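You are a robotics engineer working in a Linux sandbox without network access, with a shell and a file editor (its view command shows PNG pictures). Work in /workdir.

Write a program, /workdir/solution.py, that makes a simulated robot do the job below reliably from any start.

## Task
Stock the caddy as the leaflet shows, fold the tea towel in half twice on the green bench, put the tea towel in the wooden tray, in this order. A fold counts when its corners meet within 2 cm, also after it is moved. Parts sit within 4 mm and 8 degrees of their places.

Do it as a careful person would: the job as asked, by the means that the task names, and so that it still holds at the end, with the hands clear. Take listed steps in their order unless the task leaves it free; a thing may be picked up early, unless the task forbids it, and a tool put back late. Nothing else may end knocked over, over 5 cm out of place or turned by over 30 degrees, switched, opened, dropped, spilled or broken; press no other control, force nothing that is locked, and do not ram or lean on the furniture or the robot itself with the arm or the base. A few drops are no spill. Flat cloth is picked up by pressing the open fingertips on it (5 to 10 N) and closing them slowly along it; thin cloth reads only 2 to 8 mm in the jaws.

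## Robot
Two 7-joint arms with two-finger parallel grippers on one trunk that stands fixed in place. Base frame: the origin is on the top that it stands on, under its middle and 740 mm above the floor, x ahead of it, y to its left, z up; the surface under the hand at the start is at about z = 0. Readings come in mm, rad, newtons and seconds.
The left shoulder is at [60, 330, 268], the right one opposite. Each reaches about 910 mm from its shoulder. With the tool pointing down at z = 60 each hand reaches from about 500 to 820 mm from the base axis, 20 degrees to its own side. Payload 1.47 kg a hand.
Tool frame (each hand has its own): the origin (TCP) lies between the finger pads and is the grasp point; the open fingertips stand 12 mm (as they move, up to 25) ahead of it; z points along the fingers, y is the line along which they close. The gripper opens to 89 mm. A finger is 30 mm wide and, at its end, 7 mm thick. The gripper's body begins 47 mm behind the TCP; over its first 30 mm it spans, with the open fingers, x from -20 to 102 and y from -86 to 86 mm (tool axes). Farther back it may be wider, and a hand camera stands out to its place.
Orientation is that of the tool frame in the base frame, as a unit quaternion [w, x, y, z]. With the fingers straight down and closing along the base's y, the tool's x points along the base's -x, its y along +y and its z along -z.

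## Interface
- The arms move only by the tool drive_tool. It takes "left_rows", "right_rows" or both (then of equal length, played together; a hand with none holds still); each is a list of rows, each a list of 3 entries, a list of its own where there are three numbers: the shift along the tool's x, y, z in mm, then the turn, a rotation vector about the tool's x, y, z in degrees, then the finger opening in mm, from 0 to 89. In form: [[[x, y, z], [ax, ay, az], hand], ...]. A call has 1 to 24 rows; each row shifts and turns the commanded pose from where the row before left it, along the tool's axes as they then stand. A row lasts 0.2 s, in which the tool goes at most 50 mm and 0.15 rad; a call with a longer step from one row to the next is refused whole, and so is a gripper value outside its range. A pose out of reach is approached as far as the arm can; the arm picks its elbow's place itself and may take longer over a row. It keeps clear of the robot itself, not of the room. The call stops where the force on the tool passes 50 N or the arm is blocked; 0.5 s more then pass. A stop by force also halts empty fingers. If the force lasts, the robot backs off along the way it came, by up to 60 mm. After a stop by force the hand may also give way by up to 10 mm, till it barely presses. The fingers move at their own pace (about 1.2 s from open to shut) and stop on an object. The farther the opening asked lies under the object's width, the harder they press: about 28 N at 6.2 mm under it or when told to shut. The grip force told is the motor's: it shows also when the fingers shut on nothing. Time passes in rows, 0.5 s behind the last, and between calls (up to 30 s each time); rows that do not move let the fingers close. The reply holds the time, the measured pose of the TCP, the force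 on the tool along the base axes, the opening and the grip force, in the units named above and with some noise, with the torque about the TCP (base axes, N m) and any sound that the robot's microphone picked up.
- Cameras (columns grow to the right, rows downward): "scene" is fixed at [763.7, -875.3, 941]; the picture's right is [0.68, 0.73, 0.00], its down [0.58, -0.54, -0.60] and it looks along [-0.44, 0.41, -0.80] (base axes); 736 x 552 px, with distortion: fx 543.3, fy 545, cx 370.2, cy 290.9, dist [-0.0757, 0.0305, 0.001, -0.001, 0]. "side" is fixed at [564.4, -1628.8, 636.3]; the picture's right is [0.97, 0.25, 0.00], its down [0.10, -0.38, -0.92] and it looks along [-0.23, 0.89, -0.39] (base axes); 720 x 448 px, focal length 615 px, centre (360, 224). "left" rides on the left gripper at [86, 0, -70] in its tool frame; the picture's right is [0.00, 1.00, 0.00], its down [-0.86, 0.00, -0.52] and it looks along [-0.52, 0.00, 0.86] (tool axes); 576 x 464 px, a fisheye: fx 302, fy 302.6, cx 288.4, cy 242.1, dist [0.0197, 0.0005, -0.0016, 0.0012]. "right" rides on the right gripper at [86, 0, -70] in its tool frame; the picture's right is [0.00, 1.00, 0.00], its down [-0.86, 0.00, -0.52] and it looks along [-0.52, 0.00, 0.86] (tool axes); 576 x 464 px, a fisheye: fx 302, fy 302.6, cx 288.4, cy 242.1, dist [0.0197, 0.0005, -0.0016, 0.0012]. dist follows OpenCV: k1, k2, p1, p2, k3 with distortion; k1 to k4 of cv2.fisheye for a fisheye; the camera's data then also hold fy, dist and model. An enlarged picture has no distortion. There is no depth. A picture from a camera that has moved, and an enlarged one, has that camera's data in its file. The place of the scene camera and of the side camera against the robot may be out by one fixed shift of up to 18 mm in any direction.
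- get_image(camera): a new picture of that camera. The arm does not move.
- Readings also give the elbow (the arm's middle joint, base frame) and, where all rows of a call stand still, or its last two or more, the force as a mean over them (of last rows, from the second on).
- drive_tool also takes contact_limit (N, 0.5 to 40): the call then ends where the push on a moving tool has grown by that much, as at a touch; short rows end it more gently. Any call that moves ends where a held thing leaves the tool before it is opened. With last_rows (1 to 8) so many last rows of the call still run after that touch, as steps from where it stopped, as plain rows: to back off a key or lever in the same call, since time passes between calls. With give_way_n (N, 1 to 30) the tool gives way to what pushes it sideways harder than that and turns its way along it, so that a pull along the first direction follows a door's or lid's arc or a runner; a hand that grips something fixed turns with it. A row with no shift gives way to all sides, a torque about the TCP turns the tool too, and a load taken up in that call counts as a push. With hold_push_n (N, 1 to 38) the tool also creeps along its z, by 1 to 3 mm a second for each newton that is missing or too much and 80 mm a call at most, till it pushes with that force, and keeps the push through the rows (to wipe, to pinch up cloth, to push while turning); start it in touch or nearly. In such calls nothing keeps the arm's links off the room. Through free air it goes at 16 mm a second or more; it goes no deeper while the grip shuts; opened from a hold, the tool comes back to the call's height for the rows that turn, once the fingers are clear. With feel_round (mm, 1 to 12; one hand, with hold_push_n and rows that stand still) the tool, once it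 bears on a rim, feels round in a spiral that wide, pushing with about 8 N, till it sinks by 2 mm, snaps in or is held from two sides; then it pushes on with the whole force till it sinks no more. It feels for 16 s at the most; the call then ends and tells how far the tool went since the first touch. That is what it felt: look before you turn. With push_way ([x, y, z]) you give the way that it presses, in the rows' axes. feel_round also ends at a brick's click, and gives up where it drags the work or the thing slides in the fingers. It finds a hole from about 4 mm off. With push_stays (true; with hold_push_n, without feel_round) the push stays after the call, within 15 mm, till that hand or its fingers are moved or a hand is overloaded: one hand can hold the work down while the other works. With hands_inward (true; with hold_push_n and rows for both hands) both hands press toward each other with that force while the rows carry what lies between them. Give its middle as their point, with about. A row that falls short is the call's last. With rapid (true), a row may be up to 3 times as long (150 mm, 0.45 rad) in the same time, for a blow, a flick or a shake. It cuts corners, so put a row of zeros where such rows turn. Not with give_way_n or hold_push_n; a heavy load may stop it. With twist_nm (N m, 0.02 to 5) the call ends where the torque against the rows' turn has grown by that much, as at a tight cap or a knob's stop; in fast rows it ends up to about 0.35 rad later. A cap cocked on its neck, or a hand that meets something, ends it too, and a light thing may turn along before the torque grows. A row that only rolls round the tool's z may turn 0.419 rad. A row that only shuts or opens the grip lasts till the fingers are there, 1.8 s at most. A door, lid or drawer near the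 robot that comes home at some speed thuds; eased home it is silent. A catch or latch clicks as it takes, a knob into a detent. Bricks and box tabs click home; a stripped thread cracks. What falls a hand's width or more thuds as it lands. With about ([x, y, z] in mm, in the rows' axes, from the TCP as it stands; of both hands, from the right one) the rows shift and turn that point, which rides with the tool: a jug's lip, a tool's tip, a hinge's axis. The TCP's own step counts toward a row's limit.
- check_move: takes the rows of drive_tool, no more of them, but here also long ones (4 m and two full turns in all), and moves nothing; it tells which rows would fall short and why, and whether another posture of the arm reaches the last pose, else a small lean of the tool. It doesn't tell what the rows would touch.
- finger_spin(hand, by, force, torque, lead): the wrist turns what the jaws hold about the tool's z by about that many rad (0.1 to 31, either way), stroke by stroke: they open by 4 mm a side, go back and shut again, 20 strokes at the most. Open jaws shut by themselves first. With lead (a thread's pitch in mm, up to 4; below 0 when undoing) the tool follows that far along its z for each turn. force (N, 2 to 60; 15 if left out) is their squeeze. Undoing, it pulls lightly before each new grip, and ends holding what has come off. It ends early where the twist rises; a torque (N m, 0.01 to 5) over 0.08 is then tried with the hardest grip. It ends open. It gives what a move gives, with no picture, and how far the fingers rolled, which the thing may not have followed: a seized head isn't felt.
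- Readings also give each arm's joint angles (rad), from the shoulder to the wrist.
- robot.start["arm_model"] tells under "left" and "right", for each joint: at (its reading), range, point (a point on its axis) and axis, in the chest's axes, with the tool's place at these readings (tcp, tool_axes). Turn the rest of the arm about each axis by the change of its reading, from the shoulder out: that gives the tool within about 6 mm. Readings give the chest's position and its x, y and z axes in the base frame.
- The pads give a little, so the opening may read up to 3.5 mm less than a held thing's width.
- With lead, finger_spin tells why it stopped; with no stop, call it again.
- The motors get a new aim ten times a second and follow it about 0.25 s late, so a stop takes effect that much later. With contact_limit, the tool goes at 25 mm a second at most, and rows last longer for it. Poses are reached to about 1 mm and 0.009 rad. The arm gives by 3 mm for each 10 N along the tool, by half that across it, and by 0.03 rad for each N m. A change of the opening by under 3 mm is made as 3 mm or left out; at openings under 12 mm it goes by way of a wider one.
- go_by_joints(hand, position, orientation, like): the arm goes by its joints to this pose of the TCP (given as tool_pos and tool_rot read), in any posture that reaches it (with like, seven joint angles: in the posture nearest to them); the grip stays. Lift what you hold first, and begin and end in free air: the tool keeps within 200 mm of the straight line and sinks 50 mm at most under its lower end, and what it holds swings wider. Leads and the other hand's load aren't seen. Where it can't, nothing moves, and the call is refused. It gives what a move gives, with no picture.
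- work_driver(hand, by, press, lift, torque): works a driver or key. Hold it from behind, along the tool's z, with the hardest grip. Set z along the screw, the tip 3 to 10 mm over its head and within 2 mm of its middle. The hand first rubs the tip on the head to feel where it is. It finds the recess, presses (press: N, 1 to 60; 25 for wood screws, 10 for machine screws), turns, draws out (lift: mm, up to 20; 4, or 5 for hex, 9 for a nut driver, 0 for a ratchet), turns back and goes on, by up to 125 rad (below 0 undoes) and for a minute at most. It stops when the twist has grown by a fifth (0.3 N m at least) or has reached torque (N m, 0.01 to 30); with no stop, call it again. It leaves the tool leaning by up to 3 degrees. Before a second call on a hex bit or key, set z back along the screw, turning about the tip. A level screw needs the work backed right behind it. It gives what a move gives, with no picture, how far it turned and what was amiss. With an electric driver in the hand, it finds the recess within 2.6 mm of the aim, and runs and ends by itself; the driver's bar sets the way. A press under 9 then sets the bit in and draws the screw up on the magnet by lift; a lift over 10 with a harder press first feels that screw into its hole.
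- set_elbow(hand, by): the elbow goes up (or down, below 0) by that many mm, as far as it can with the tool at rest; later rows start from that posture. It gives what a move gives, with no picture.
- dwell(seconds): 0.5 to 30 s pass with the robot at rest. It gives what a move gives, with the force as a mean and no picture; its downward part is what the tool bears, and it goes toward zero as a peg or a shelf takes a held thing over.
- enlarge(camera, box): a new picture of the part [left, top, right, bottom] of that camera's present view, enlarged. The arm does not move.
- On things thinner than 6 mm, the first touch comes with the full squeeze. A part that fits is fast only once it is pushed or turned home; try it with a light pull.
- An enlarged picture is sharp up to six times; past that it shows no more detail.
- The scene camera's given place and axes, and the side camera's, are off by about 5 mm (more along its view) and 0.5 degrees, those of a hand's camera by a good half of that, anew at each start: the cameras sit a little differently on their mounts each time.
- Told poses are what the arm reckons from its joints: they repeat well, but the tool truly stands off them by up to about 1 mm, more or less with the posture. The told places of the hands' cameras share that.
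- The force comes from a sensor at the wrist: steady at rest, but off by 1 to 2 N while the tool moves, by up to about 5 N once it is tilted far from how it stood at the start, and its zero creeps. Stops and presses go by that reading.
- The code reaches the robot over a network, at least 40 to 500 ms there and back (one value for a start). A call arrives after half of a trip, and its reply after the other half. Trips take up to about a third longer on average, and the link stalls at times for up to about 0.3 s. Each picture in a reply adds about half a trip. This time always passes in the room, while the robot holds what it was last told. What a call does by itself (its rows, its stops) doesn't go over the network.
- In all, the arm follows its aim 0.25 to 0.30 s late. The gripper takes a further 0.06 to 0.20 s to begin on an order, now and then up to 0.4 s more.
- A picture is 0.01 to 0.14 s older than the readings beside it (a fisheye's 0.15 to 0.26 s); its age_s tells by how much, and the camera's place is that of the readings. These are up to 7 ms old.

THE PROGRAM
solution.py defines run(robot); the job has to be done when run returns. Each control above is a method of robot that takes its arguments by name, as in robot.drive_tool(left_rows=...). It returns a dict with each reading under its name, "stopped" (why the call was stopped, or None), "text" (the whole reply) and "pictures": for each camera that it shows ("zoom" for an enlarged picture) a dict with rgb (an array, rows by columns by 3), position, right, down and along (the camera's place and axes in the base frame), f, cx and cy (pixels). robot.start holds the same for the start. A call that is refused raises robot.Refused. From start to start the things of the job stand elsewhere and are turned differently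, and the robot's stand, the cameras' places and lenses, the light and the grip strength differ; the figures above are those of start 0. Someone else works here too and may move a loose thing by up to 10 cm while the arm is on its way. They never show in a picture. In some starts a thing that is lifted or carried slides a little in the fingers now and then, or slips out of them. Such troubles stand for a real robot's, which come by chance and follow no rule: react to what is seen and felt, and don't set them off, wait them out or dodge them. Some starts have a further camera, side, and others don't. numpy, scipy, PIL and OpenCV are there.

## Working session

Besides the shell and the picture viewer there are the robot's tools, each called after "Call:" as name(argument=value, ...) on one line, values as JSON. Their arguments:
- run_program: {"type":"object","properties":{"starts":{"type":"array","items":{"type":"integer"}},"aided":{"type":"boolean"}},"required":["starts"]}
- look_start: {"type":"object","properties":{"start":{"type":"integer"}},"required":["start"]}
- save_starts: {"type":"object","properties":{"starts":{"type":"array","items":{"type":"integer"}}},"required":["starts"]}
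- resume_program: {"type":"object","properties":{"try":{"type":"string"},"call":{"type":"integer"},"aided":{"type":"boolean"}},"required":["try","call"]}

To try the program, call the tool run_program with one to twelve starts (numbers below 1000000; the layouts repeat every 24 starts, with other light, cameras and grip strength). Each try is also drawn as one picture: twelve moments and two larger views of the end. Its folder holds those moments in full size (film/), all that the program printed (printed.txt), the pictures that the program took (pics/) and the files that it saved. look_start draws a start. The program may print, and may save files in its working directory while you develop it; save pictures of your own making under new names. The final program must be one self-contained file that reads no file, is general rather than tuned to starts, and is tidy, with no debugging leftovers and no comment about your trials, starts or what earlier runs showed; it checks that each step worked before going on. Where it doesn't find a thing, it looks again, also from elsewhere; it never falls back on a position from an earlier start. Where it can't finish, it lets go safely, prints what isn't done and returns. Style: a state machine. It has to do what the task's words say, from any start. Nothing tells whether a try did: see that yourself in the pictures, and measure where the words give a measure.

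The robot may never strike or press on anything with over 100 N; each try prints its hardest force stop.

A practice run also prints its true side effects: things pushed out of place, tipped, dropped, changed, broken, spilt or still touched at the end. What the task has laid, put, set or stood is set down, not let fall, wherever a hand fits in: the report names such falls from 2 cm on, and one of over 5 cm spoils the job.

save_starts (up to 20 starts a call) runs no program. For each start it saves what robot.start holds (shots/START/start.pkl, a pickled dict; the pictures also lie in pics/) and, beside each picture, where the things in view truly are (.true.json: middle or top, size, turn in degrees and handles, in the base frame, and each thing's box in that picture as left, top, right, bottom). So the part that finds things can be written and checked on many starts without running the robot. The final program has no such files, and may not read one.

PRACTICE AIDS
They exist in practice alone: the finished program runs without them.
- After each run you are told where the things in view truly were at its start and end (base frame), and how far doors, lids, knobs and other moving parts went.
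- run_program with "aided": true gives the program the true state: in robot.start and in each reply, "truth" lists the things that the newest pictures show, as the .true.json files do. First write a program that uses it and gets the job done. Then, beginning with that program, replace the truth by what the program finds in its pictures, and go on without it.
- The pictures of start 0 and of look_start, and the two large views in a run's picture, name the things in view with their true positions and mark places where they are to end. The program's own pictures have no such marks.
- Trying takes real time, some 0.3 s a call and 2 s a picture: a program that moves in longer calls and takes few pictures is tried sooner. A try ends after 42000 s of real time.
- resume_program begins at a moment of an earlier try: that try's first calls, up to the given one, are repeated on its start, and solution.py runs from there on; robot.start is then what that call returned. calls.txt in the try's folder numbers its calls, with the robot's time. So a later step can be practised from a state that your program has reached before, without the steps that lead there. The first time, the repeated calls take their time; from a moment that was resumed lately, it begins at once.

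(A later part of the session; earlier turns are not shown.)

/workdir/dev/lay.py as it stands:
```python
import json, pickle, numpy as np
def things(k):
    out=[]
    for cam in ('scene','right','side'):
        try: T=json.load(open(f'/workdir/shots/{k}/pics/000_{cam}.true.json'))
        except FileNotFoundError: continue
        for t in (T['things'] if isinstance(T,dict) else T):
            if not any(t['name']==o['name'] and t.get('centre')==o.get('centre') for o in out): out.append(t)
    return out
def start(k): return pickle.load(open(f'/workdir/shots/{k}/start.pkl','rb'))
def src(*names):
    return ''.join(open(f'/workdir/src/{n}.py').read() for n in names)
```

```bash
cd /workdir; cat src/p5_pic.py src/p6_find.py
```

```text
# ------------------------------------------------------------------------------------ pictures

# Logarithms of red over green, blue over green and brightness, counted from the bench's green:
# their means and their spreads.
COLOURS = {
    "green": ((0.0, 0.0, -0.1), (0.06, 0.06, 0.6)),
    "white": ((0.24, 0.14, 0.2), (0.08, 0.11, 0.45)),
    "black": ((0.15, 0.05, -1.1), (0.14, 0.16, 0.4)),
    "wood": ((0.51, -0.18, 0.15), (0.09, 0.12, 0.35)),
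    "dark wood": ((0.55, -0.19, -0.9), (0.12, 0.14, 0.5)),
    "yellow": ((0.41, -0.85, 0.3), (0.10, 0.35, 0.4)),
    "orange": ((0.88, -0.70, 0.3), (0.18, 0.35, 0.5)),
    "red": ((1.0, 0.13, 0.2), (0.25, 0.12, 0.5)),
    "purple": ((0.58, 0.79, -0.1), (0.18, 0.25, 0.6)),
    "blue": ((-0.4, 0.42, -0.1), (0.24, 0.16, 0.7))}


class Picture:
    """A picture and its camera; mount is the camera's true pose within its told one."""

    def __init__(self, data, mount=ORIGIN, covers=()):
        self.data, self.covers = data, covers
        self.rgb = cv2.GaussianBlur(data["rgb"].astype(np.float32), (0, 0), 0.6)
        told = Pose(vec(*data["position"]), np.column_stack([data["right"], data["down"], data["along"]]))
        self.camera = Pose(told.outer(mount.p), told.R @ mount.R)
        self.focal, self.centre = vec(data["f"], data.get("fy", data["f"])), vec(data["cx"], data["cy"])

    def without(self, covers):
        """The same picture, but for what these clouds of points cover."""
        other = copy.copy(self)
        other.likeness, other.covers = self.likeness, [*self.covers, *covers]
        vars(other).pop("clear", None)
        return other

    def project(self, points):
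        x, y, z = np.moveaxis(self.camera.inner(points), -1, 0)
        model, k = self.data.get("model"), self.data.get("dist")
        if model == "fisheye":
            radius = np.maximum(np.hypot(x, y), 1e-9)
            angle = np.minimum(np.arctan2(radius, z), 1.5)
            scale = angle * np.polyval([*k[::-1], 1], angle ** 2) / radius
            x, y = x * scale, y * scale
        else:
            x, y = x / np.maximum(z, 1), y / np.maximum(z, 1)
            if model:
                square = np.minimum(x * x + y * y, 2)
                scale = np.polyval([k[4], k[1], k[0], 1], square)
                x, y = (x * scale + 2 * k[2] * x * y + k[3] * (square + 2 * x * x),
                        y * scale + k[2] * (square + 2 * y * y) + 2 * k[3] * x * y)
        return np.stack([x, y], -1) * self.focal + self.centre

    def cells(self, points):
        """The row and the column at which points show, or of the border where they lie outside."""
        pixels = np.clip(self.project(points) + 0.5, 0, vec(*self.rgb.shape[1::-1]) - 1).astype(int)
        return pixels[..., 1], pixels[..., 0]

    @cached_property
    def clear(self):
        """Where the picture shows the room: not its border, its dark corners or what covers it."""
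        mask = np.zeros(self.rgb.shape[:2], np.uint8)
        mask[3:-3, 3:-3] = 1
        if self.data.get("model") == "fisheye":
            rows, columns = np.indices(mask.shape)
            mask[np.hypot(columns - self.centre[0], rows - self.centre[1]) > 1.05 * self.focal[0]] = 0
        for points in self.covers:
            cv2.fillConvexPoly(mask, cv2.convexHull(self.project(points).clip(-9e3, 9e3).astype(np.int32)), 0)
        return mask.astype(bool)

    @cached_property
    def likeness(self):
        """For each pixel and each of the COLOURS, how sure it is to have that colour."""
        red, green, blue = np.moveaxis(np.log(self.rgb + 8), -1, 0)
        traits = np.dstack([red - green, blue - green, np.maximum(red, np.maximum(green, blue))])
        bench = traits[(traits[..., 0] < -0.1) & (traits[..., 1] < -0.1) & (green > 4)]
        traits -= np.median(bench, 0) if len(bench) > 2000 else (-0.19, -0.26, 5.0)
        odds = np.dstack([(1 + (((traits - mean) / spread) ** 2).sum(2) / 8) ** -6 for mean, spread in COLOURS.values()])
        return (odds / (odds.sum(2, keepdims=True) + 2e-3)).astype(np.float32)

    def shows(self, colours, cells=(slice(None), slice(None))):
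        """How sure these cells, or all, are to have one of the colours."""
        return sum(self.likeness[(*cells, list(COLOURS).index(colour))] for colour in colours)

    def edges(self, points, tangents, reach):
        """The picture's edges within reach (mm) of these points.

        Gives a pixel on each edge, the edge's normal in the picture, and whether there is one.
        """
        pixels = self.project(points)
        along = unit(self.project(points + 0.2 * tangents) - pixels + 1e-9)
        normals = along[:, ::-1] * (1, -1)
        span = np.maximum(reach * self.focal[0] / np.linalg.norm(points - self.camera.p, axis=1), 1.5)
        offsets = np.arange(-int(span.max()) - 4, int(span.max()) + 5.0)
        lines = pixels[:, None] + offsets[:, None] * normals[:, None]
        profiles = np.mean([cv2.remap(self.rgb, (lines + shift * along[:, None]).astype(np.float32), None,
                                      cv2.INTER_LINEAR, borderMode=cv2.BORDER_REPLICATE) for shift in (-2, 0, 2)], 0)
        slopes = np.linalg.norm(ndimage.gaussian_filter1d(profiles, 0.9, axis=1, order=1), axis=2)
        before, at, after = slopes[:, :-2], slopes[:, 1:-1], slopes[:, 2:]
        places = offsets[1:-1] + 0.5 * (after - before) / np.maximum(2 * at - before - after, 1e-6)
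        strength = at / (profiles.mean((1, 2))[:, None] + 40)
        peaks = (at >= before) & (at > after) & (strength > 0.025) & (np.abs(places) < span[:, None])
        merit = peaks * np.minimum(strength, 0.2) ** 0.5 * np.exp(-np.minimum((places / span[:, None]) ** 2, 9))
        best = np.take_along_axis(places * peaks, merit.argmax(1)[:, None], 1)
        return pixels + best * normals, normals, peaks.any(1)


def fit_edges(pictures, outline, spreads, reaches):
    """Fits values, which start at zero, so that an outline lies on the pictures' edges.

    outline(values, picture) gives points, their tangents and which of them face the camera.
    Returns the values and the share of the outline that lies on edges.
    """
    spreads = np.asarray(spreads, float)
    values, support = np.zeros(len(spreads)), 0.0
    for reach in reaches:
        errors, slopes, slack, expected = [np.zeros(0)], [np.zeros((0, len(values)))], [np.zeros(0)], 1
        for picture in pictures:
            points, tangents, facing = outline(values, picture)
            used = np.flatnonzero(facing & picture.clear[picture.cells(points)])
            if not len(used):
                continue
            expected += len(used)
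            pixels, normals, found = picture.edges(points[used], tangents[used], reach)
            scale = np.linalg.norm(points[used] - picture.camera.p, axis=1) / picture.focal[0]
            noise = np.hypot(0.12, 0.6 * scale)
            misses = np.array([((picture.project(outline(values + step, picture)[0][used]) - pixels) * normals).sum(1)
                               for step in np.vstack([0 * values, 0.01 * np.diag(spreads)])]) * scale / noise
            errors.append(misses[0, found])
            slopes.append((misses[1:] - misses[0]).T[found] / 0.01)
            slack.append(np.maximum(1.0, 0.25 * reach / noise[found]))
        errors, slopes, slack = np.concatenate(errors), np.vstack(slopes), np.concatenate(slack)
        change = np.zeros(len(values))
        for _ in range(6):
            weights = (1 + ((errors + slopes @ change) / slack) ** 2 / 2) ** -2 / slack ** 2
            change = -np.linalg.solve((slopes.T * weights) @ slopes + np.eye(len(values)),
                                      (slopes.T * weights) @ errors + values / spreads)
        values = values + change * spreads
        support = (np.abs(errors + slopes @ change) < 2).sum() / expected
    return values, support


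def match(pictures, patches, places, axes):
    """How well coloured patches agree with the pictures, at each of many poses of their frame.

    A patch is (colours, points, normals). Each patch has to agree; what can't be seen counts little.
    """
    scores = np.ones(len(places))
    for colours, points, normals in patches:
        points = points @ axes.transpose(0, 2, 1) + places[:, None]
        normals = np.broadcast_to(normals, points.shape[1:]) @ axes.transpose(0, 2, 1)
        agreed, weight = 0.0, 0.0
        for picture in pictures:
            cells = picture.cells(points)
            seen = np.clip(3 * (unit(picture.camera.p - points) * normals).sum(2) - 0.5, 0, 1) * picture.clear[cells]
            agreed += (seen * picture.shows(colours, cells)).mean(1)
            weight += seen.mean(1)
        scores *= (agreed + 0.005) / (weight + 0.02)
    return scores ** (1 / len(patches))


def hand_covers(pose, opening):
    """Points round the fingers and the body of a hand, which hide things from its camera."""
    boxes = hand_boxes(opening)[:5]
    boxes[:4, 0, 1] = opening / 2 - 2
    lattice = np.array(list(itertools.product(np.linspace(0, 1, 5), repeat=3)))
    return [pose.outer((low + lattice * (high - low)) * (1, side, 1)) for low, high in boxes for side in (-1, 1)]


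def search(pictures, patches, posture, area, step, turns):
    """Where in an area (its least and greatest x and y) these patches match best: (pose, score).

    Their frame keeps the posture's height and slant. It is tried wherever the first patch's
    colour shows, at steps (mm) and turned by each angle of a range.
    """
    pivot = posture.outer(patches[0][1]).mean(0)
    spots = at_height(grid(*[np.arange(low, high, step) for low, high in zip(*area)]), pivot[2])
    votes = 0
    for picture in pictures:
        cells, shown = picture.cells(spots), picture.shows(patches[0][0]) * picture.clear > 0.7
        votes += picture.clear[cells] * np.where(ndimage.maximum_filter(shown, 13)[cells], 2, -1)

    def poses(trials):
        spins = Rotation.from_rotvec(np.outer(np.radians(trials[:, 2]), UP)).as_matrix()
        return spins @ (posture.p - pivot) + at_height(trials[:, :2], pivot[2]), spins @ posture.R

    def scores(trials):
        batches = np.array_split(trials, len(trials) // 2000 + 1)
        return np.concatenate([match(pictures, patches, *poses(batch)) for batch in batches])

    trials = np.array([(x, y, angle) for x, y, _ in spots[votes > 0] for angle in turns] or [pivot])
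    seeds, dice = trials[np.argsort(-scores(trials))[:16]], np.random.default_rng(0)
    for scale in (0.8, 0.6, 0.4, 0.3, 0.2):
        trials = seeds[:, None] + scale * dice.normal(size=(len(seeds), 30, 3)) * (step, step, turns.step)
        trials[:, 0] = seeds
        marks = scores(trials.reshape(-1, 3)).reshape(len(seeds), -1)
        seeds = trials[np.arange(len(seeds)), marks.argmax(1)]
    places, axes = poses(seeds[[marks.max(1).argmax()]])
    return Pose(places[0], axes[0]), marks.max()


class Eyes:
    """Takes pictures with the hands' cameras; only the right one's true mount is worked out."""

    def __init__(self, robot, arms):
        self.robot, self.arms, self.mount = robot, arms, ORIGIN

    def look(self, hand="right"):
        time.sleep(0.2)     # a picture lags behind the arm
        return Picture(self.robot.get_image(camera=hand)["pictures"][hand], self.mount if hand == "right" else ORIGIN,
                       hand_covers(self.arms.pose(hand), self.arms.gap(hand)))

    def zoom(self, view, points):
        """An enlarged picture of the part of the present view in which these points lie."""
        pixels, size = view.project(points), vec(*view.rgb.shape[1::-1])
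        half = np.clip(np.ptp(pixels, axis=0).max() / 2 + 14, 48, size.min() / 2 - 2)
        middle = np.clip((pixels.min(0) + pixels.max(0)) / 2, half, size - half)
        box = np.r_[middle - half, middle + half].astype(int).tolist()
        return Picture(self.robot.enlarge(camera="right", box=box)["pictures"]["zoom"], self.mount, view.covers)


# --------------------------------------------------------------------------------- finding things

GOOD_FIT = 0.35                                 # on a scale from 0 to 1
RIGHT_SIDE = ((-200, -1100), (600, -100))       # areas: their least and their greatest x and y
MIDDLE = ((0, -700), (660, 300))
CELL = 1.0


def joined(pieces):
    """Pieces of an outline, each as (points, tangents, facing), as one."""
    return [np.concatenate([np.broadcast_to(piece[i], piece[0].shape[:1 if i == 2 else 2]) for piece in pieces])
            for i in range(3)]


def straight(start, end, count, facing=True):
    return start + np.outer(np.linspace(0.06, 0.94, count), end - start), unit(end - start), facing


def polygon(corners, count):
    return [straight(start, end, count) for start, end in zip(corners, np.roll(corners, -1, 0))]


def nudged(pose, values):
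    """The pose shifted by the first three values and turned by the rest (degrees)."""
    return Pose(pose.p + values[:3], rotation(np.radians(values[3:6])) @ pose.R)


def agreement(pictures, patches, pose):
    return match(pictures, patches, pose.p[None], pose.R[None])[0]


def caddy_patches(*groups_of_holes):
    top = grid(np.linspace(-0.48, 0.48, 13), (-0.45, 0.07, 0.45)) * CADDY_SIZE
    return [(("wood",), at_height(top, CADDY_TOP), UP)] + [
        (("dark wood",), np.vstack([(hole.x, hole.y, CADDY_TOP) + 0.5 * hole.radius * circle(4) for hole in holes]), UP)
        for holes in groups_of_holes]


def caddy_outline(caddy, eye, holes):
    corners = caddy.outer(at_height(CORNERS * CADDY_SIZE / 2, 0))
    pieces = []
    for start, end in zip(corners, np.roll(corners, -1, 0)):
        outward = unit(np.cross(end - start, UP)) @ (eye - start)
        pieces += [straight(start + CADDY_TOP * UP, end + CADDY_TOP * UP, 20, not -10 < outward < 25),
                   straight(start, end, 10, outward > 25)]
    for hole in holes:
        ring = circle(28) @ caddy.R.T
        pieces.append((mouth_of(caddy, hole) + hole.radius * ring, np.cross(UP, ring), True))
    return joined(pieces)


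def fit_caddy(pictures, caddy, free_holes, reaches):
    """The caddy, fitted closer, and how well it then fits."""
    values, support = fit_edges(pictures, lambda values, picture: caddy_outline(
        nudged(caddy, values), picture.camera.p, free_holes), (5, 5, 1, 0.01, 0.01, 2), reaches)
    caddy = nudged(caddy, values)
    return caddy, support * agreement(pictures, caddy_patches(), caddy)


def find_empty_caddy(pictures):
    patches = caddy_patches((BEAKER_HOLE, *BOTTLE_HOLES), BRUSH_HOLES)
    caddy, _ = search(pictures, patches, ORIGIN, RIGHT_SIDE, 12, range(0, 360, 6))
    return fit_caddy(pictures, caddy, HOLES, (12, 8, 5, 3))


def find_shifted_caddy(pictures, known, free_holes):
    area = (known.p[:2] - 130, known.p[:2] + 130)
    caddy, _ = search(pictures, caddy_patches(), known, area, 8, range(-60, 61, 6))
    return fit_caddy(pictures, caddy, free_holes, (15, 12, 8, 5, 3))


def calibrate(pictures, caddy):
    """Fits a hand camera's mount, and the caddy, to pictures taken from different sides."""
    caddy = caddy.raised(-caddy.p[2])

    def outline(values, picture):
        points, tangents, facing = caddy_outline(nudged(caddy, values), picture.camera.p, HOLES)
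        return picture.camera.outer(nudged(ORIGIN, values[6:]).inner(picture.camera.inner(points))), tangents, facing

    values, support = fit_edges(pictures, outline, (10, 10, 0.01, 0.01, 0.01, 4, 3, 3, 3, 0.3, 0.3, 0.3),
                                (12, 8, 5, 3, 2, 1.5))
    return nudged(caddy, values), nudged(ORIGIN, values[6:]), support


def part_outline(part, eye):
    kind, axis = part.kind, part.axis
    outward = eye - part.foot - ((eye - part.foot) @ axis) * axis
    front, distance = unit(outward + 1e-9), length(outward)
    side = np.cross(axis, front)
    ring = circle(40) @ np.array([front, side, axis])
    tangents, pieces = np.cross(axis, ring), []
    for start, end, radius, colour in kind.bands:
        cosine = min(radius / distance, 1)
        for sign in (-1, 1):
            offset = radius * (cosine * front + sign * np.sqrt(1 - cosine ** 2) * side)
            pieces.append(straight(part.at(start + 1) + offset, part.at(end - 3) + offset, int((end - start) / 3),
                                   cosine < 0.6 and colour not in (None, "wood")))
    for where, radius in kind.seams:
        points = part.at(where) + radius * ring
        pieces.append((points, tangents, (ring * unit(eye - points)).sum(1) > 0.15))
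    for where, radius, rounding in kind.ends:
        sign = 1 if where else -1
        cores = part.at(where - sign * rounding) + (radius - rounding) * ring
        normals = unit(np.cross(tangents, eye - cores))
        normals *= np.sign(normals @ axis * sign)[:, None]
        pieces.append((cores + rounding * normals, tangents, (normals * ring).sum(1) > 0))
    top = part.at(kind.height)
    pieces.append((top + kind.mouth * ring, tangents, kind.mouth > 0 and unit(eye - top) @ axis > 0.3))
    return joined(pieces)


def fit_part(pictures, part, reaches, spreads, axes=ORIGIN.R):
    """Fits a part to the pictures' edges; the spreads are along and about the axes (mm, degrees)."""
    def moved(values):
        axis = rotation(axes @ np.radians(values[3:])) @ part.axis
        return Part(part.kind, part.middle + axes @ values[:3] - axis * part.kind.height / 2, axis)

    values, support = fit_edges(pictures, lambda values, picture: part_outline(moved(values), picture.camera.p),
                                spreads, reaches)
    return moved(values), support


def part_patches(kind):
    """A part's colours, in a frame that lies in its foot and has z along it."""
    ring, patches = circle(8), {}
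    for start, end, radius, colour in kind.bands:
        for where in np.linspace(start + 3, end - 3, 2 + int((end - start) / 25)):
            patches.setdefault(colour, []).append((where * UP + radius * ring, ring))
        if start == 0 or end == kind.height:
            patches[colour].append((bool(start) * end * UP + 0.7 * radius * ring, 0 * ring + (UP if start else -UP)))
    if kind.mouth:
        patches[kind.colour].append((kind.height * UP + kind.mouth * ring, 0 * ring + UP))
    return [((colour,), *map(np.vstack, zip(*pieces))) for colour, pieces in patches.items() if colour]


def refit(pictures, part, reaches):
    """A part that stands or lies somewhere, fitted closer, and how well it then fits (0 to 1)."""
    rise, tilt = (0.7, 0.3) if part.lean < 5 else (5, 3)
    part, support = fit_part(pictures, part, reaches, (4, 4, rise, tilt, tilt, 5))
    return part, support * agreement(pictures, part_patches(part.kind), part.frame)


def find_part(pictures, kind, caddy):
    """The best match for a part that stands or lies on the bench, the brush rest or the caddy."""
    top = caddy_skin(caddy)[:, :2]
    bases = [(0, RIGHT_SIDE), (CADDY_TOP, (top.min(0), top.max(0)))] + [(REST_TOP, RIGHT_SIDE)] * (kind is BRUSH)
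    found = []
    for height, area in bases:
        lying = (Pose((height + kind.radius) * UP, rotation(np.radians((0, 90, 0)))), range(0, 360, 12))
        for posture, turns in [lying] + [(ORIGIN.raised(height), range(1))] * (kind is not BRUSH):
            pose, _ = search(pictures, part_patches(kind), posture, area, 7, turns)
            found.append(refit(pictures, Part(kind, pose.p, pose.R[:, 2]), (6, 5, 4, 3, 2)))
    return max(found, key=lambda fit: fit[1])


def fit_load(pictures, tool, load):
    """Where a part sits in the fingers, and how well it fits.

    A swing between the fingers hardly shows to the hand's camera, so it is believed only where
    it fits clearly better than a mere slide.
    """
    def best(starts, play):
        fits = [fit_part(pictures[-1:], start.carried_by(tool), reaches, (4, 4, 4, 2, play, 2), tool.R)
                for start in starts for reaches in ((2, 1, 0.7), (5, 4, 3, 2, 1, 0.7))]
        return max(fits, key=lambda fit: fit[1] - 0.03 * length(np.cross(tool.inner(fit[0].foot) - load.foot, load.axis)))

    def likeliest(swings):
        trials = [Pose(turn @ (load.foot - slid * load.axis) + (shifted, 0, 0), turn @ load.frame.R)
                  for turn in [rotation(np.radians((0, swung, 0))) for swung in swings]
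                  for slid, shifted in itertools.product(range(-9, 25, 3), range(-12, 13, 3))]
        scores = match(pictures[:1], part_patches(load.kind), tool.outer([trial.p for trial in trials]),
                       tool.R @ np.array([trial.R for trial in trials]))
        return [Part(load.kind, trials[i].p, trials[i].R[:, 2]) for i in np.argsort(-scores)[:3]]

    slid, swung = best([load] + likeliest([0]), 0.01), best([load] + likeliest(range(-24, 25, 3)), 3)
    part, support = swung if swung[1] > slid[1] + 0.1 else slid
    return part.relative_to(tool), support


def on_plan(points):
    """Points of the caddy's top, as they are drawn on the leaflet, in the leaflet's frame."""
    return SHEET.outer(at_height(PLAN_MIDDLE + PLAN_SCALE * np.asarray(points)[:, :2], 0))


def leaflet_patches():
    def ring(hole, radius):
        return on_plan((hole.x, hole.y, 0) + radius * circle(6))

    front, along = SHEET.R[:, 2], np.linspace(-205, 205, 12)
    return [(("blue",), ring(BEAKER_HOLE, 15), front),
            (("wood", "dark wood"), on_plan(grid(np.linspace(-110, 110, 6), (-47, 12, 47))), front),
            (("white",), SHEET.outer(at_height(grid(along, (5, 18, 145)), 0)), front),
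            (("green", "wood", "dark wood"), at_height(grid(along, [-12]), 0), UP)]


def leaflet_outline(leaflet):
    page = SHEET.outer(at_height((CORNERS + (0, 1)) * SHEET_SIZE / 2, 0))
    return joined(polygon(leaflet.outer(page), 25) + polygon(leaflet.outer(on_plan(CORNERS * CADDY_SIZE / 2)), 15))


def fit_leaflet(pictures, leaflet, reaches):
    values, support = fit_edges(pictures, lambda values, _: leaflet_outline(nudged(leaflet, values)),
                                (8, 8, 1, 0.01, 0.01, 3), reaches)
    leaflet = nudged(leaflet, values)
    return leaflet, support * agreement(pictures, leaflet_patches(), leaflet)


def find_leaflet(pictures):
    leaflet, _ = search(pictures, leaflet_patches(), ORIGIN, RIGHT_SIDE, 6, range(0, 360, 4))
    return fit_leaflet(pictures, leaflet, (15, 10, 6, 4, 3))


def read_plan(picture, leaflet):
    """The bottles in the order of their holes, as the leaflet's plan shows them; None if unclear."""
    shares = {}
    for hole, colour in itertools.product(BOTTLE_HOLES, BOTTLES):
        cells = picture.cells(leaflet.outer(on_plan((hole.x, hole.y, 0) + 14.5 * circle(40))))
        shares[hole, colour] = (picture.shows((colour,), cells) * picture.clear[cells]).mean()
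    orders = sorted((sum(shares[pair] for pair in zip(BOTTLE_HOLES, order)), order)
                    for order in itertools.permutations(BOTTLES))
    return [BOTTLES[colour] for colour in orders[-1][1]] if orders[-1][0] > orders[-2][0] + 0.15 else None


def chart(pictures, height, *colour_sets):
    """The middle of the bench from above, in cells: their points, and which show each set of colours."""
    xs, ys = [np.arange(low, high, CELL) for low, high in zip(*MIDDLE)]
    points = at_height(grid(xs, ys), height).reshape(len(xs), len(ys), 3)
    views = [(picture, picture.cells(points)) for picture in pictures]
    count = np.maximum(sum(picture.clear[cells] for picture, cells in views), 1)
    return points, *[sum(picture.shows(colours, cells) * picture.clear[cells] for picture, cells in views) > count / 2
                     for colours in colour_sets]


def grown(mask, distance):
    return ndimage.distance_transform_edt(~mask) * CELL <= distance


def shrunk(mask, distance):
    return ~grown(~mask, distance)


def largest(mask):
    labels, _ = ndimage.label(mask)
    return mask & (labels == np.bincount(labels[mask], minlength=1).argmax())


def find_front_edge(pictures):
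    """A frame on the bench's front edge, with x pointing off the bench; None if it doesn't show."""
    points, green = chart(pictures, 0, ("green",))
    bench = largest(green)
    last = len(bench) - 1 - bench[::-1].argmax(0)
    rim = points[last, np.arange(len(last))][bench.any(0) & (last < len(bench) - 1)]
    if len(rim) < 100:
        return None
    slope, x = stats.siegelslopes(rim[:, 0], rim[:, 1])
    ends = at_height([(x + slope * y, y) for y in rim[[0, -1], 1]], 0)
    (shift, turn), support = fit_edges(pictures, lambda values, _: joined(
        [straight(*nudged(ORIGIN, (values[0], 0, 0, 0, 0, values[1])).outer(ends), 80)]), (4, 1), (5, 3, 2))
    return level_pose(x + shift, 0, turn - np.degrees(slope)) if support > GOOD_FIT else None


def rectangle_round(points):
    """The frame and the size of the least rectangle round these points, the longer side first."""
    middle, size, angle = cv2.minAreaRect(points[:, :2].astype(np.float32))
    angle = (angle + 90 * (size[1] > size[0]) + 45) % 180 - 45
    return level_pose(*middle, angle), vec(max(size), min(size))


def find_tray(pictures, edge):
    """The tray's frame, with x along its longer side; None unless all its sides show."""
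    points, wood = chart(pictures, 0.75 * TRAY_TOP, ("wood", "dark wood"))
    wood = shrunk(wood & (edge.inner(points)[..., 0] < -5), 1)
    if not wood.any():
        return None
    pose, size = rectangle_round(points[wood & largest(grown(wood, 4))])
    return pose if (np.abs(size - TRAY_SIZE - 5) < 18).all() else None


def find_towel(pictures, edge, height):
    """The towel, known by its red stripes; off the bench they alone tell of it."""
    points, red, pale = chart(pictures, height, ("red",), ("white", "red"))
    stripes = grown(shrunk(red, 1), 1)
    if stripes.sum() * CELL ** 2 < 1000:
        return None
    striped, on_bench = largest(shrunk(grown(stripes, 30), 30)), edge.inner(points)[..., 0] < -5
    cloth = points[largest(ndimage.binary_fill_holes(striped | pale & grown(striped, 28) & on_bench))]
    return Cloth(cloth, *rectangle_round(cloth))
```

```bash
cd /workdir; cat dev/tw.py dev/log.py; python3 dev/tw.py 024 2 | cut -c1-260 | tail -50
```

```text
"""python3 dev/tw.py RUN k [from-state] [n]: compact towel trace"""
import sys,re,ast
run,k=sys.argv[1:3]; frm=sys.argv[3] if len(sys.argv)>3 else 'take_strip'; n=int(sys.argv[4]) if len(sys.argv)>4 else 40
on=False; hand=''; out=[]
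for l in open(f'/workdir/runs/{run}_start{k}/log.txt'):
    if l.startswith('>> '+frm): on=True
    m=re.search(r' r n\d+ (\[.*?\]) F.*? g(\S+)\(',l)
    if m: hand='h%d,%d,%d g%s'%(*ast.literal_eval(m.group(1)),m.group(2))
    if not on: continue
    if 'TOWEL' in l:
        c=ast.literal_eval(re.search(r'\[\[.*?\]\]',l).group()); out.append('%s %s | %s | %s'%(l.split()[1][:7],hand,' '.join('%d,%d,%d'%tuple(p) for p in c),re.search(r'max (\d+)',l).group(1)))
    elif 'JUT' in l or l.startswith('##'): out.append(l.strip()[:90])
print('\n'.join(out[:n]))

# ---- dev logging
import pickle as _pk, builtins as _b
def log(*a):
    with open('log.txt', 'a') as f: _b.print(*a, file=f)
print = lambda *a: log('## PRINT', *a)
np.set_printoptions(suppress=True, precision=2, linewidth=200)
SHOTS = []; CTX = {}
def _rec(robot, name):
    f = getattr(robot, name)
    def g(**k):
        r = f(**k); A = CTX.get('arms')
        if name in ('get_image', 'enlarge'):
            T = r.get('truth'); T = T['things'] if isinstance(T, dict) else T
            ps = [{k: v for k, v in p.items() if k != 'rgb'} for p in r['pictures'].values()]
            if name == 'enlarge' and SHOTS and k['camera'] == 'right': SHOTS[-1]['pics'] += ps
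            elif k['camera'] in HANDS:
                J = CTX.get('job'); m = CTX['eyes'].mount
                SHOTS.append(dict(tag=CTX.get('state'), cam=k['camera'], truth=T, reading={k: v for k, v in A.reading.items() if k not in ('truth', 'pictures')}, pics=ps, mount=(m.p, m.R), job=_pk.dumps(plain({k: v for k, v in vars(J).items() if k not in ('arms', 'eyes', 'kinematics', 'way', 'fixtures')}))))
            _pk.dump(SHOTS, open('shots.pkl', 'wb')); log('   pic', len(SHOTS)-1, name, k['camera'])
            towel(r)
        else:
            hs = [h for h in HANDS if h+'_rows' in k or k.get('hand') == h]
            log('  ', name[:5], r['clock'], *['%s n%d %s F%s g%s(%s) q%s' % (h[0], len(k.get(h+'_rows', [])), r[h+'_tool_pos'], r[h+'_wrist_force'], r[h+'_finger_gap'], r[h+'_finger_force'], np.round(r[h+'_joint angles'], 1).tolist()) for h in hs], (r['stopped'] or '')[:90], 'HEARD' if 'heard' in r['text'] else '')
            towel(r)
        return r
    return g
def towel(r):
    T = r.get('truth'); T = T['things'] if isinstance(T, dict) else T
    for t in T or []:
        if t['name'] == 'tea towel' and type(CTX.get('job')).__name__ == 'Folding' and t['own_corners'] != CTX.get('corners'):
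            CTX['corners'] = t['own_corners']; c = np.array(t['own_corners']); d = np.linalg.norm(c[:, None]-c[None], axis=2)
            log('     TOWEL', CTX['state'], c.round().astype(int).tolist(), 'd01 %.0f d23 %.0f max %.0f' % (d[0, 1], d[2, 3], d.max()), 'top', t['top_z'], t['centre'])
def plain(x):
    if isinstance(x, Pose): return ('Pose', x.p, x.R)
    if isinstance(x, Part): return ('Part', x.kind.name, x.foot, x.axis)
    if isinstance(x, Cloth): return None
    if isinstance(x, Hole): return ('Hole', HOLES.index(x))
    if isinstance(x, Kind): return ('Kind', x.name)
    if isinstance(x, dict): return {plain(k): plain(v) for k, v in x.items()}
    if isinstance(x, list): return [plain(v) for v in x]
    return x if isinstance(x, (int, float, str, np.ndarray, type(None), tuple)) else None
class Spy:
    def __init__(s, robot):
        s.start, s.Refused = robot.start, robot.Refused
        for n in ('drive_tool', 'go_by_joints', 'get_image', 'enlarge', 'dwell', 'set_elbow'): setattr(s, n, _rec(robot, n))
def _state(cls, n):
    f = getattr(cls, n)
    def g(self):
        CTX.update(state=n, job=self, arms=self.arms, eyes=self.eyes); log('>>', n, self.arms.reading['clock'], getattr(getattr(getattr(self, 'part', None), 'kind', None), 'name', '') if n in ('approach', 'insert', 'set_aside') else '')
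        return f(self)
    g.__name__ = n; setattr(cls, n, g)
for _c in [globals()[n] for n in ('Stocking', 'Folding') if n in globals()]:
    _names = list(vars(_c)); _first = _names.index('get_bearings' if _c.__name__ == 'Stocking' else 'begin')
    for _n in _names[_first:]:
        if not _n.startswith('_'): _state(_c, _n)
def _tell(n, show):
    f = globals()[n]
    def g(*a):
        r = f(*a); log('     ', n, *show(r, a)); return r
    globals()[n] = g
_tell('fit_load', lambda r, a: (r[0].foot, r[0].axis, 'd', r[0].foot-a[2].foot, '%.1fdeg fit %.2f' % (angle_between(r[0].axis, a[2].axis), r[1])))
_tell('fit_caddy', lambda r, a: (r[0].p, 'd', r[0].p-a[1].p, 'fit %.2f' % r[1]))
_tell('find_part', lambda r, a: (r[0].kind.name, r[0].middle, '%.0fdeg fit %.2f' % (r[0].lean, r[1])))
_tell('calibrate', lambda r, a: (r[1].p, np.degrees(turn_of(r[1].R)), r[2]))
_pz = lambda p: p and (p.p, round(angle_of(p.R[:, 0]), 1))
_tell('find_front_edge', lambda r, a: (_pz(r),))
_tell('find_tray', lambda r, a: (_pz(r),))
_tell('find_towel', lambda r, a: r and (_pz(r.pose), r.size.round(), [r.farthest(ORIGIN, *d)[:2].astype(int).tolist() for d in ((1, -.5), (-1, -1))]) or (None,))
if 'Folding' in globals():
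    _jut = Folding.jut_seen_by
    def _jut2(self, h):
        r = _jut(self, h); log('      JUT %.1f' % r); return r
    Folding.jut_seen_by = _jut2
_run = run
def run(robot):
    _run(Spy(robot)); log('## END')
JUT 29.6
take_st h501,-172,50 g88.5 | 547,-243,15 542,-237,11 186,-235,1 186,-242,3 | 361
take_st h543,-172,30 g2.8 | 545,-243,20 542,-237,14 186,-236,1 186,-243,3 | 360
take_st h570,-174,56 g2.8 | 571,-246,47 570,-240,41 221,-232,1 223,-240,3 | 353
turn_st h561,-172,359 g2.8 | 554,-245,351 564,-237,346 566,-227,-15 558,-230,-11 | 367
turn_st h561,-172,359 g2.8 | 555,-245,351 564,-237,346 567,-227,-15 561,-229,-11 | 367
turn_st h282,-173,163 g2.8 | 278,-246,154 280,-239,150 540,-231,-37 529,-239,-37 | 325
turn_st h282,-173,163 g2.8 | 278,-246,154 280,-239,150 539,-231,-37 531,-239,-37 | 324
draw_in h282,-173,163 g2.8 | 277,-246,154 279,-239,150 539,-231,-37 534,-239,-36 | 325
JUT 40.6
draw_in h270,-173,163 g2.8 | 267,-246,154 268,-239,150 543,-232,-11 540,-239,-11 | 322
draw_in h270,-173,163 g2.8 | 266,-246,155 268,-239,150 541,-232,-9 539,-240,-9 | 320
JUT 29.6
fold_ov h270,-173,163 g2.8 | 266,-246,154 268,-239,150 542,-232,-9 539,-240,-9 | 321
fold_ov h433,-173,153 g2.8 | 432,-246,145 441,-238,139 541,-232,-10 539,-240,-10 | 190
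fold_ov h433,-173,153 g2.8 | 433,-246,144 439,-238,139 541,-232,-10 538,-240,-10 | 189
fold_ov h433,-173,153 g2.8 | 430,-246,145 441,-237,139 541,-232,-10 538,-240,-10 | 191
fold_ov h539,-168,35 g2.8 | 543,-239,25 543,-232,17 544,-232,-7 541,-240,-7 | 33
fold_ov h539,-168,35 g2.8 | 544,-239,25 543,-232,17 544,-232,-8 541,-240,-8 | 34
fold_ov h540,-168,34 g15.5 | 550,-239,12 545,-232,8 543,-232,-8 540,-240,-9 | 23
fold_ov h566,-167,71 g15.5 | 547,-240,-5 543,-233,-5 542,-233,-11 539,-240,-10 | 10
lift_ou h500,-172,49 g88.8 | 545,-239,24 541,-233,20 543,-231,19 541,-238,13 | 12
lift_ou h541,-173,30 g4.5 | 542,-240,29 539,-233,24 541,-231,21 542,-238,12 | 17
lift_ou h388,-173,228 g4.5 | 377,-240,226 381,-233,222 386,-233,221 391,-240,216 | 17
lift_ou h388,-173,228 g4.5 | 378,-241,226 382,-233,223 386,-233,221 391,-239,216 | 17
lay_in_ h236,3,223 g4.5 | 231,-64,223 232,-57,218 234,-56,217 245,-61,210 | 19
lay_in_ h236,3,223 g4.5 | 231,-64,223 232,-57,218 234,-56,217 246,-61,210 | 20
lay_in_ h236,3,223 g4.5 | 231,-64,223 232,-57,218 236,-56,217 239,-63,211 | 14
lay_in_ h397,4,42 g4.5 | 397,-63,41 397,-55,36 401,-54,34 403,-60,26 | 16
lay_in_ h397,4,42 g4.5 | 397,-63,41 397,-55,36 401,-54,34 403,-60,27 | 16
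lay_in_ h397,4,42 g17.5 | 410,-61,31 407,-54,27 410,-53,26 408,-60,19 | 12
lay_in_ h419,4,81 g17.5 | 416,-62,11 412,-56,9 415,-54,8 411,-62,6 | 9
## END
```

```bash
cd /workdir
cat dev/mock3.py; python3 dev/mock3.py 0 v | cut -c1-220 | tail -45
```

```text
"""kinematic mock of Folding with nominal vision: python3 dev/mock3.py start [v]"""
import sys, os, json, glob; sys.path.insert(0,'/workdir/dev')
from lay import *
os.chdir('/workdir/tmp')
exec(''.join(open(f).read() for f in sorted(glob.glob('/workdir/src/p[0-9]*.py'))))
np.set_printoptions(suppress=True,precision=2,linewidth=200)
class Mock:
    class Refused(Exception): pass
    def __init__(s, k):
        s.start = start(k); s.st = dict(s.start); s.t = 0; s.n = 0
        s.K = {h: Kinematics(s.start, h) for h in HANDS}; s.q = {h: vec(*s.start[h+'_joint angles']) for h in HANDS}
        s.P = {h: s.K[h].forward(s.q[h])[0] for h in HANDS}
    def reply(s):
        for h in HANDS:
            s.st[h+'_tool_pos'] = s.P[h].p.round(1).tolist(); s.st[h+'_tool_rot'] = np.roll(Rotation.from_matrix(s.P[h].R).as_quat(),1).round(4).tolist(); s.st[h+'_joint angles'] = s.q[h].round(3).tolist()
        s.st['stopped'] = None; s.st['clock'] = round(s.t,1); return dict(s.st)
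    def go_by_joints(s, hand, position, orientation, like=None):
        s.P[hand] = Pose(vec(*position), Rotation.from_quat(np.roll(orientation,-1)).as_matrix()); s.q[hand] = s.K[hand].solve(s.P[hand], vec(*like), 100)[0]; print('   joints', s.q[hand]); return s.reply()
    def drive_tool(s, left_rows=None, right_rows=None, **kw):
        s.n += 1
        for h, rows in (('left', left_rows), ('right', right_rows)):
            if not rows: continue
            sl, ex, ey, bad, jump = 9, 999, -999, 0, 0
            for d, a, g in rows:
                assert length(d) <= 50 and length(np.radians(a)) <= .15, (d, a)
                s.P[h] = Pose(s.P[h].outer(d), s.P[h].R@rotation(np.radians(a))); s.st[h+'_finger_gap'] = g or 2.5
                r = s.K[h].solve(s.P[h], s.q[h], 60)
                if r is None: bad += 1
                else:
                    jump = max(jump, np.abs(r[0]-s.q[h]).max()); s.q[h] = r[0]; k = np.minimum(r[0]-s.K[h].range[:,0], s.K[h].range[:,1]-r[0])
                    if k.min() < sl: sl, j = k.min(), k.argmin()
                    ex = min(ex, r[1][2:4,0].min()); ey = max(ey, r[1][2:6,1].max())
            if VERB or bad or sl < .1 or ex < -90 or ey > 400: print('  ', s.n, h, len(rows), s.P[h].p.round(), s.q[h].round(2), 'slack %.2f(j%d) ex %d ey %d jump %.2f' % (sl, j+1, ex, ey, jump), 'BAD %d' % bad if bad else '')
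        s.t += .2*len(left_rows or right_rows)+.7
        return s.reply()
VERB = len(sys.argv) > 2
robot = Mock(int(sys.argv[1])); arms = Arms(robot)
class E:
    def look(s, h=None): return None
S = Stocking(arms, E(), Kinematics(robot.start, HAND))
arms.move("left", LEFT_HALF_TURNED, LEFT_AT_REST)
for p in TURNED_LOOKOUTS+[HOME]: assert S.travel(p)
S.go_home()
F = Folding(S); done = []
find_front_edge = lambda v: level_pose(520, 0, 0)
find_tray = lambda *a: level_pose(320, 10, 0)
def cloth(x, y, a, l, w):
    p = level_pose(x, y, a).outer(at_height(grid(np.arange(-l/2, l/2), np.arange(-w/2, w/2)), 0)); return Cloth(p, *rectangle_round(p))
def find_towel(v, e, h):
    if done[-1] == 'draw_in': return cloth(366+EX.pop(), -178, 0, 363, 141)
    return [cloth(303, -302, 88.6, 363, 283), cloth(366, -178, 0, 363, 141), cloth(458, -178, 0, 182, 141)][F.folds] if 'lay_in_tray' not in done else cloth(320, 10, 0, 182, 141)
EX=[0,4,18]
st = F.begin
while st:
    print(st.__name__, round(robot.t)); done.append(st.__name__); st = st()
   16 left 3 [ 499. -114.   36.] [0.55 0.67 0.22 1.77 0.14 0.54 0.6 ] slack 1.39(j4) ex 214 ey 234 jump 0.00 
   16 right 3 [ 229. -114.   36.] [ 0.59 -0.06  0.41  2.74 -0.19  0.71  1.16] slack 0.42(j4) ex 44 ey -113 jump 0.00 
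   17 left 5 [ 559. -108.  135.] [0.59 0.69 0.14 1.37 0.02 1.   0.68] slack 1.34(j4) ex 187 ey 258 jump 0.17 
   17 right 5 [ 289. -108.  135.] [ 0.57 -0.3   0.26  2.62 -0.02  0.92  0.83] slack 0.46(j4) ex -14 ey -92 jump 0.11 
   18 left 9 [530. 220. 230.] [ 0.24  0.04 -0.01  1.99  0.    1.11  0.23] slack 1.17(j4) ex 72 ey 326 jump 0.13 
look_over 54
   19 right 10 [ 440. -170.  330.] [ 0.42 -0.23 -0.02  1.99 -0.01  1.38  0.4 ] slack 0.58(j4) ex -28 ey -136 jump 0.09 
take_strip 57
   20 right 15 [ 522. -179.  129.] [ 0.36  0.29 -0.07  1.94  0.08  1.08  1.82] slack 1.13(j4) ex 6 ey -197 jump 0.10 
   21 left 6 [560.  10. 130.] [0.45 0.66 0.12 1.37 0.04 1.29 0.53] slack 1.23(j4) ex 95 ey 319 jump 0.15 
   22 right 5 [ 538. -179.   88.] [ 0.25  0.91 -0.04  1.13  0.18  1.82  1.76] slack 1.15(j2) ex 165 ey -192 jump 0.21 
   23 right 3 [ 533. -178.   26.] [ 0.26  0.98 -0.04  1.2   0.18  1.69  1.75] slack 1.08(j2) ex 286 ey -191 jump 0.05 
   24 right 22 [ 501. -179.   50.] [ 0.27  0.81 -0.04  1.41  0.19  1.63  1.75] slack 1.09(j2) ex 265 ey -190 jump 0.02 
   25 right 16 [ 542. -179.   30.] [ 0.25  1.01 -0.04  1.12  0.18  1.73  1.75] slack 1.05(j2) ex 268 ey -191 jump 0.03 
   26 right 3 [ 570. -179.   56.] [ 0.28  0.84 -0.06  1.29  0.16  1.53  1.74] slack 1.11(j2) ex 270 ey -191 jump 0.07 
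turn_strip 76
   27 right 15 [ 560. -179.  356.] [ 0.38  0.16 -0.1   1.48  0.02  1.5   1.85] slack 1.20(j7) ex 104 ey -192 jump 0.08 
   28 right 24 [ 283. -179.  164.] [ 0.51 -0.56  0.04  2.73  0.09  1.07  2.07] slack 0.43(j4) ex -75 ey -200 jump 0.08 
draw_in 85
   29 right 3 [ 268. -179.  164.] [ 0.53 -0.62  0.05  2.76  0.1   1.09  2.09] slack 0.40(j4) ex -86 ey -215 jump 0.02 
   30 right 1 [ 263. -179.  164.] [ 0.53 -0.64  0.06  2.77  0.1   1.09  2.1 ] slack 0.39(j4) ex -90 ey -216 jump 0.02 
fold_over 87
   31 left 6 [530. 220. 230.] [ 0.23  0.04  0.    1.99 -0.    1.11  0.23] slack 1.17(j4) ex 72 ey 327 jump 0.15 
   32 right 11 [ 432. -179.  153.] [ 0.44 -0.01 -0.08  2.25  0.07  1.06  1.89] slack 0.42(j4) ex -80 ey -202 jump 0.06 
   33 right 15 [ 540. -179.   36.] [ 0.31  0.77 -0.09  1.49  0.18  1.41  1.73] slack 0.95(j4) ex 72 ey -190 jump 0.06 
   34 right 3 [ 540. -179.   36.] [ 0.31  0.77 -0.09  1.49  0.18  1.41  1.73] slack 1.29(j2) ex 253 ey -190 jump 0.00 
   35 right 5 [ 567. -179.   73.] [ 0.3   0.81 -0.09  1.3   0.17  1.55  1.74] slack 1.25(j2) ex 255 ey -190 jump 0.04 
   36 right 4 [ 557. -178.  154.] [ 0.41  0.3  -0.14  1.86  0.07  1.07  1.81] slack 1.24(j7) ex 140 ey -191 jump 0.17 
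look_over 100
   37 right 15 [ 440. -170.  330.] [ 0.46 -0.23 -0.06  1.99 -0.01  1.38  0.41] slack 1.16(j4) ex 0 ey -196 jump 0.09 
lift_out 104
   38 right 15 [ 522. -184.  129.] [ 0.39  0.29 -0.11  1.95  0.09  1.08  1.8 ] slack 1.13(j4) ex 6 ey -200 jump 0.09 
   39 right 5 [ 538. -184.   88.] [ 0.26  0.9  -0.08  1.14  0.2   1.82  1.74] slack 1.16(j2) ex 164 ey -196 jump 0.20 
   40 right 3 [ 533. -184.   26.] [ 0.27  0.97 -0.08  1.2   0.2   1.69  1.72] slack 1.09(j2) ex 284 ey -196 jump 0.05 
   41 right 22 [ 501. -184.   50.] [ 0.29  0.81 -0.08  1.42  0.2   1.64  1.72] slack 1.09(j2) ex 263 ey -194 jump 0.02 
   42 right 16 [ 542. -184.   30.] [ 0.26  1.01 -0.08  1.13  0.2   1.73  1.73] slack 1.05(j2) ex 266 ey -196 jump 0.03 
   43 right 14 [ 390. -184.  228.] [ 0.47 -0.37 -0.05  2.41 -0.02  1.1   2.  ] slack 0.75(j4) ex -33 ey -195 jump 0.16 
lay_in_tray 123
   44 right 15 [237.   4. 223.] [ 0.71 -0.22  0.25  2.27  0.24  1.22  2.43] slack 0.62(j7) ex -30 ey -51 jump 0.04 
   45 right 23 [397.   4.  43.] [0.57 0.5  0.13 1.91 0.21 1.04 2.12] slack 0.63(j7) ex 14 ey -35 jump 0.04 
   46 right 3 [397.   4.  43.] [0.57 0.5  0.13 1.91 0.21 1.04 2.12] slack 0.93(j7) ex 179 ey -35 jump 0.00 
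   47 right 5 [419.   4.  82.] [0.55 0.48 0.12 1.82 0.19 1.16 2.12] slack 0.93(j7) ex 175 ey -35 jump 0.02 
   48 right 3 [414.   4. 154.] [0.64 0.19 0.1  2.02 0.05 1.   2.28] slack 0.77(j7) ex 103 ey -38 jump 0.11 
look_over 137
   49 right 15 [ 440. -170.  330.] [ 0.5  -0.23 -0.09  1.99 -0.02  1.38  0.42] slack 0.90(j7) ex 1 ey -56 jump 0.12 
```

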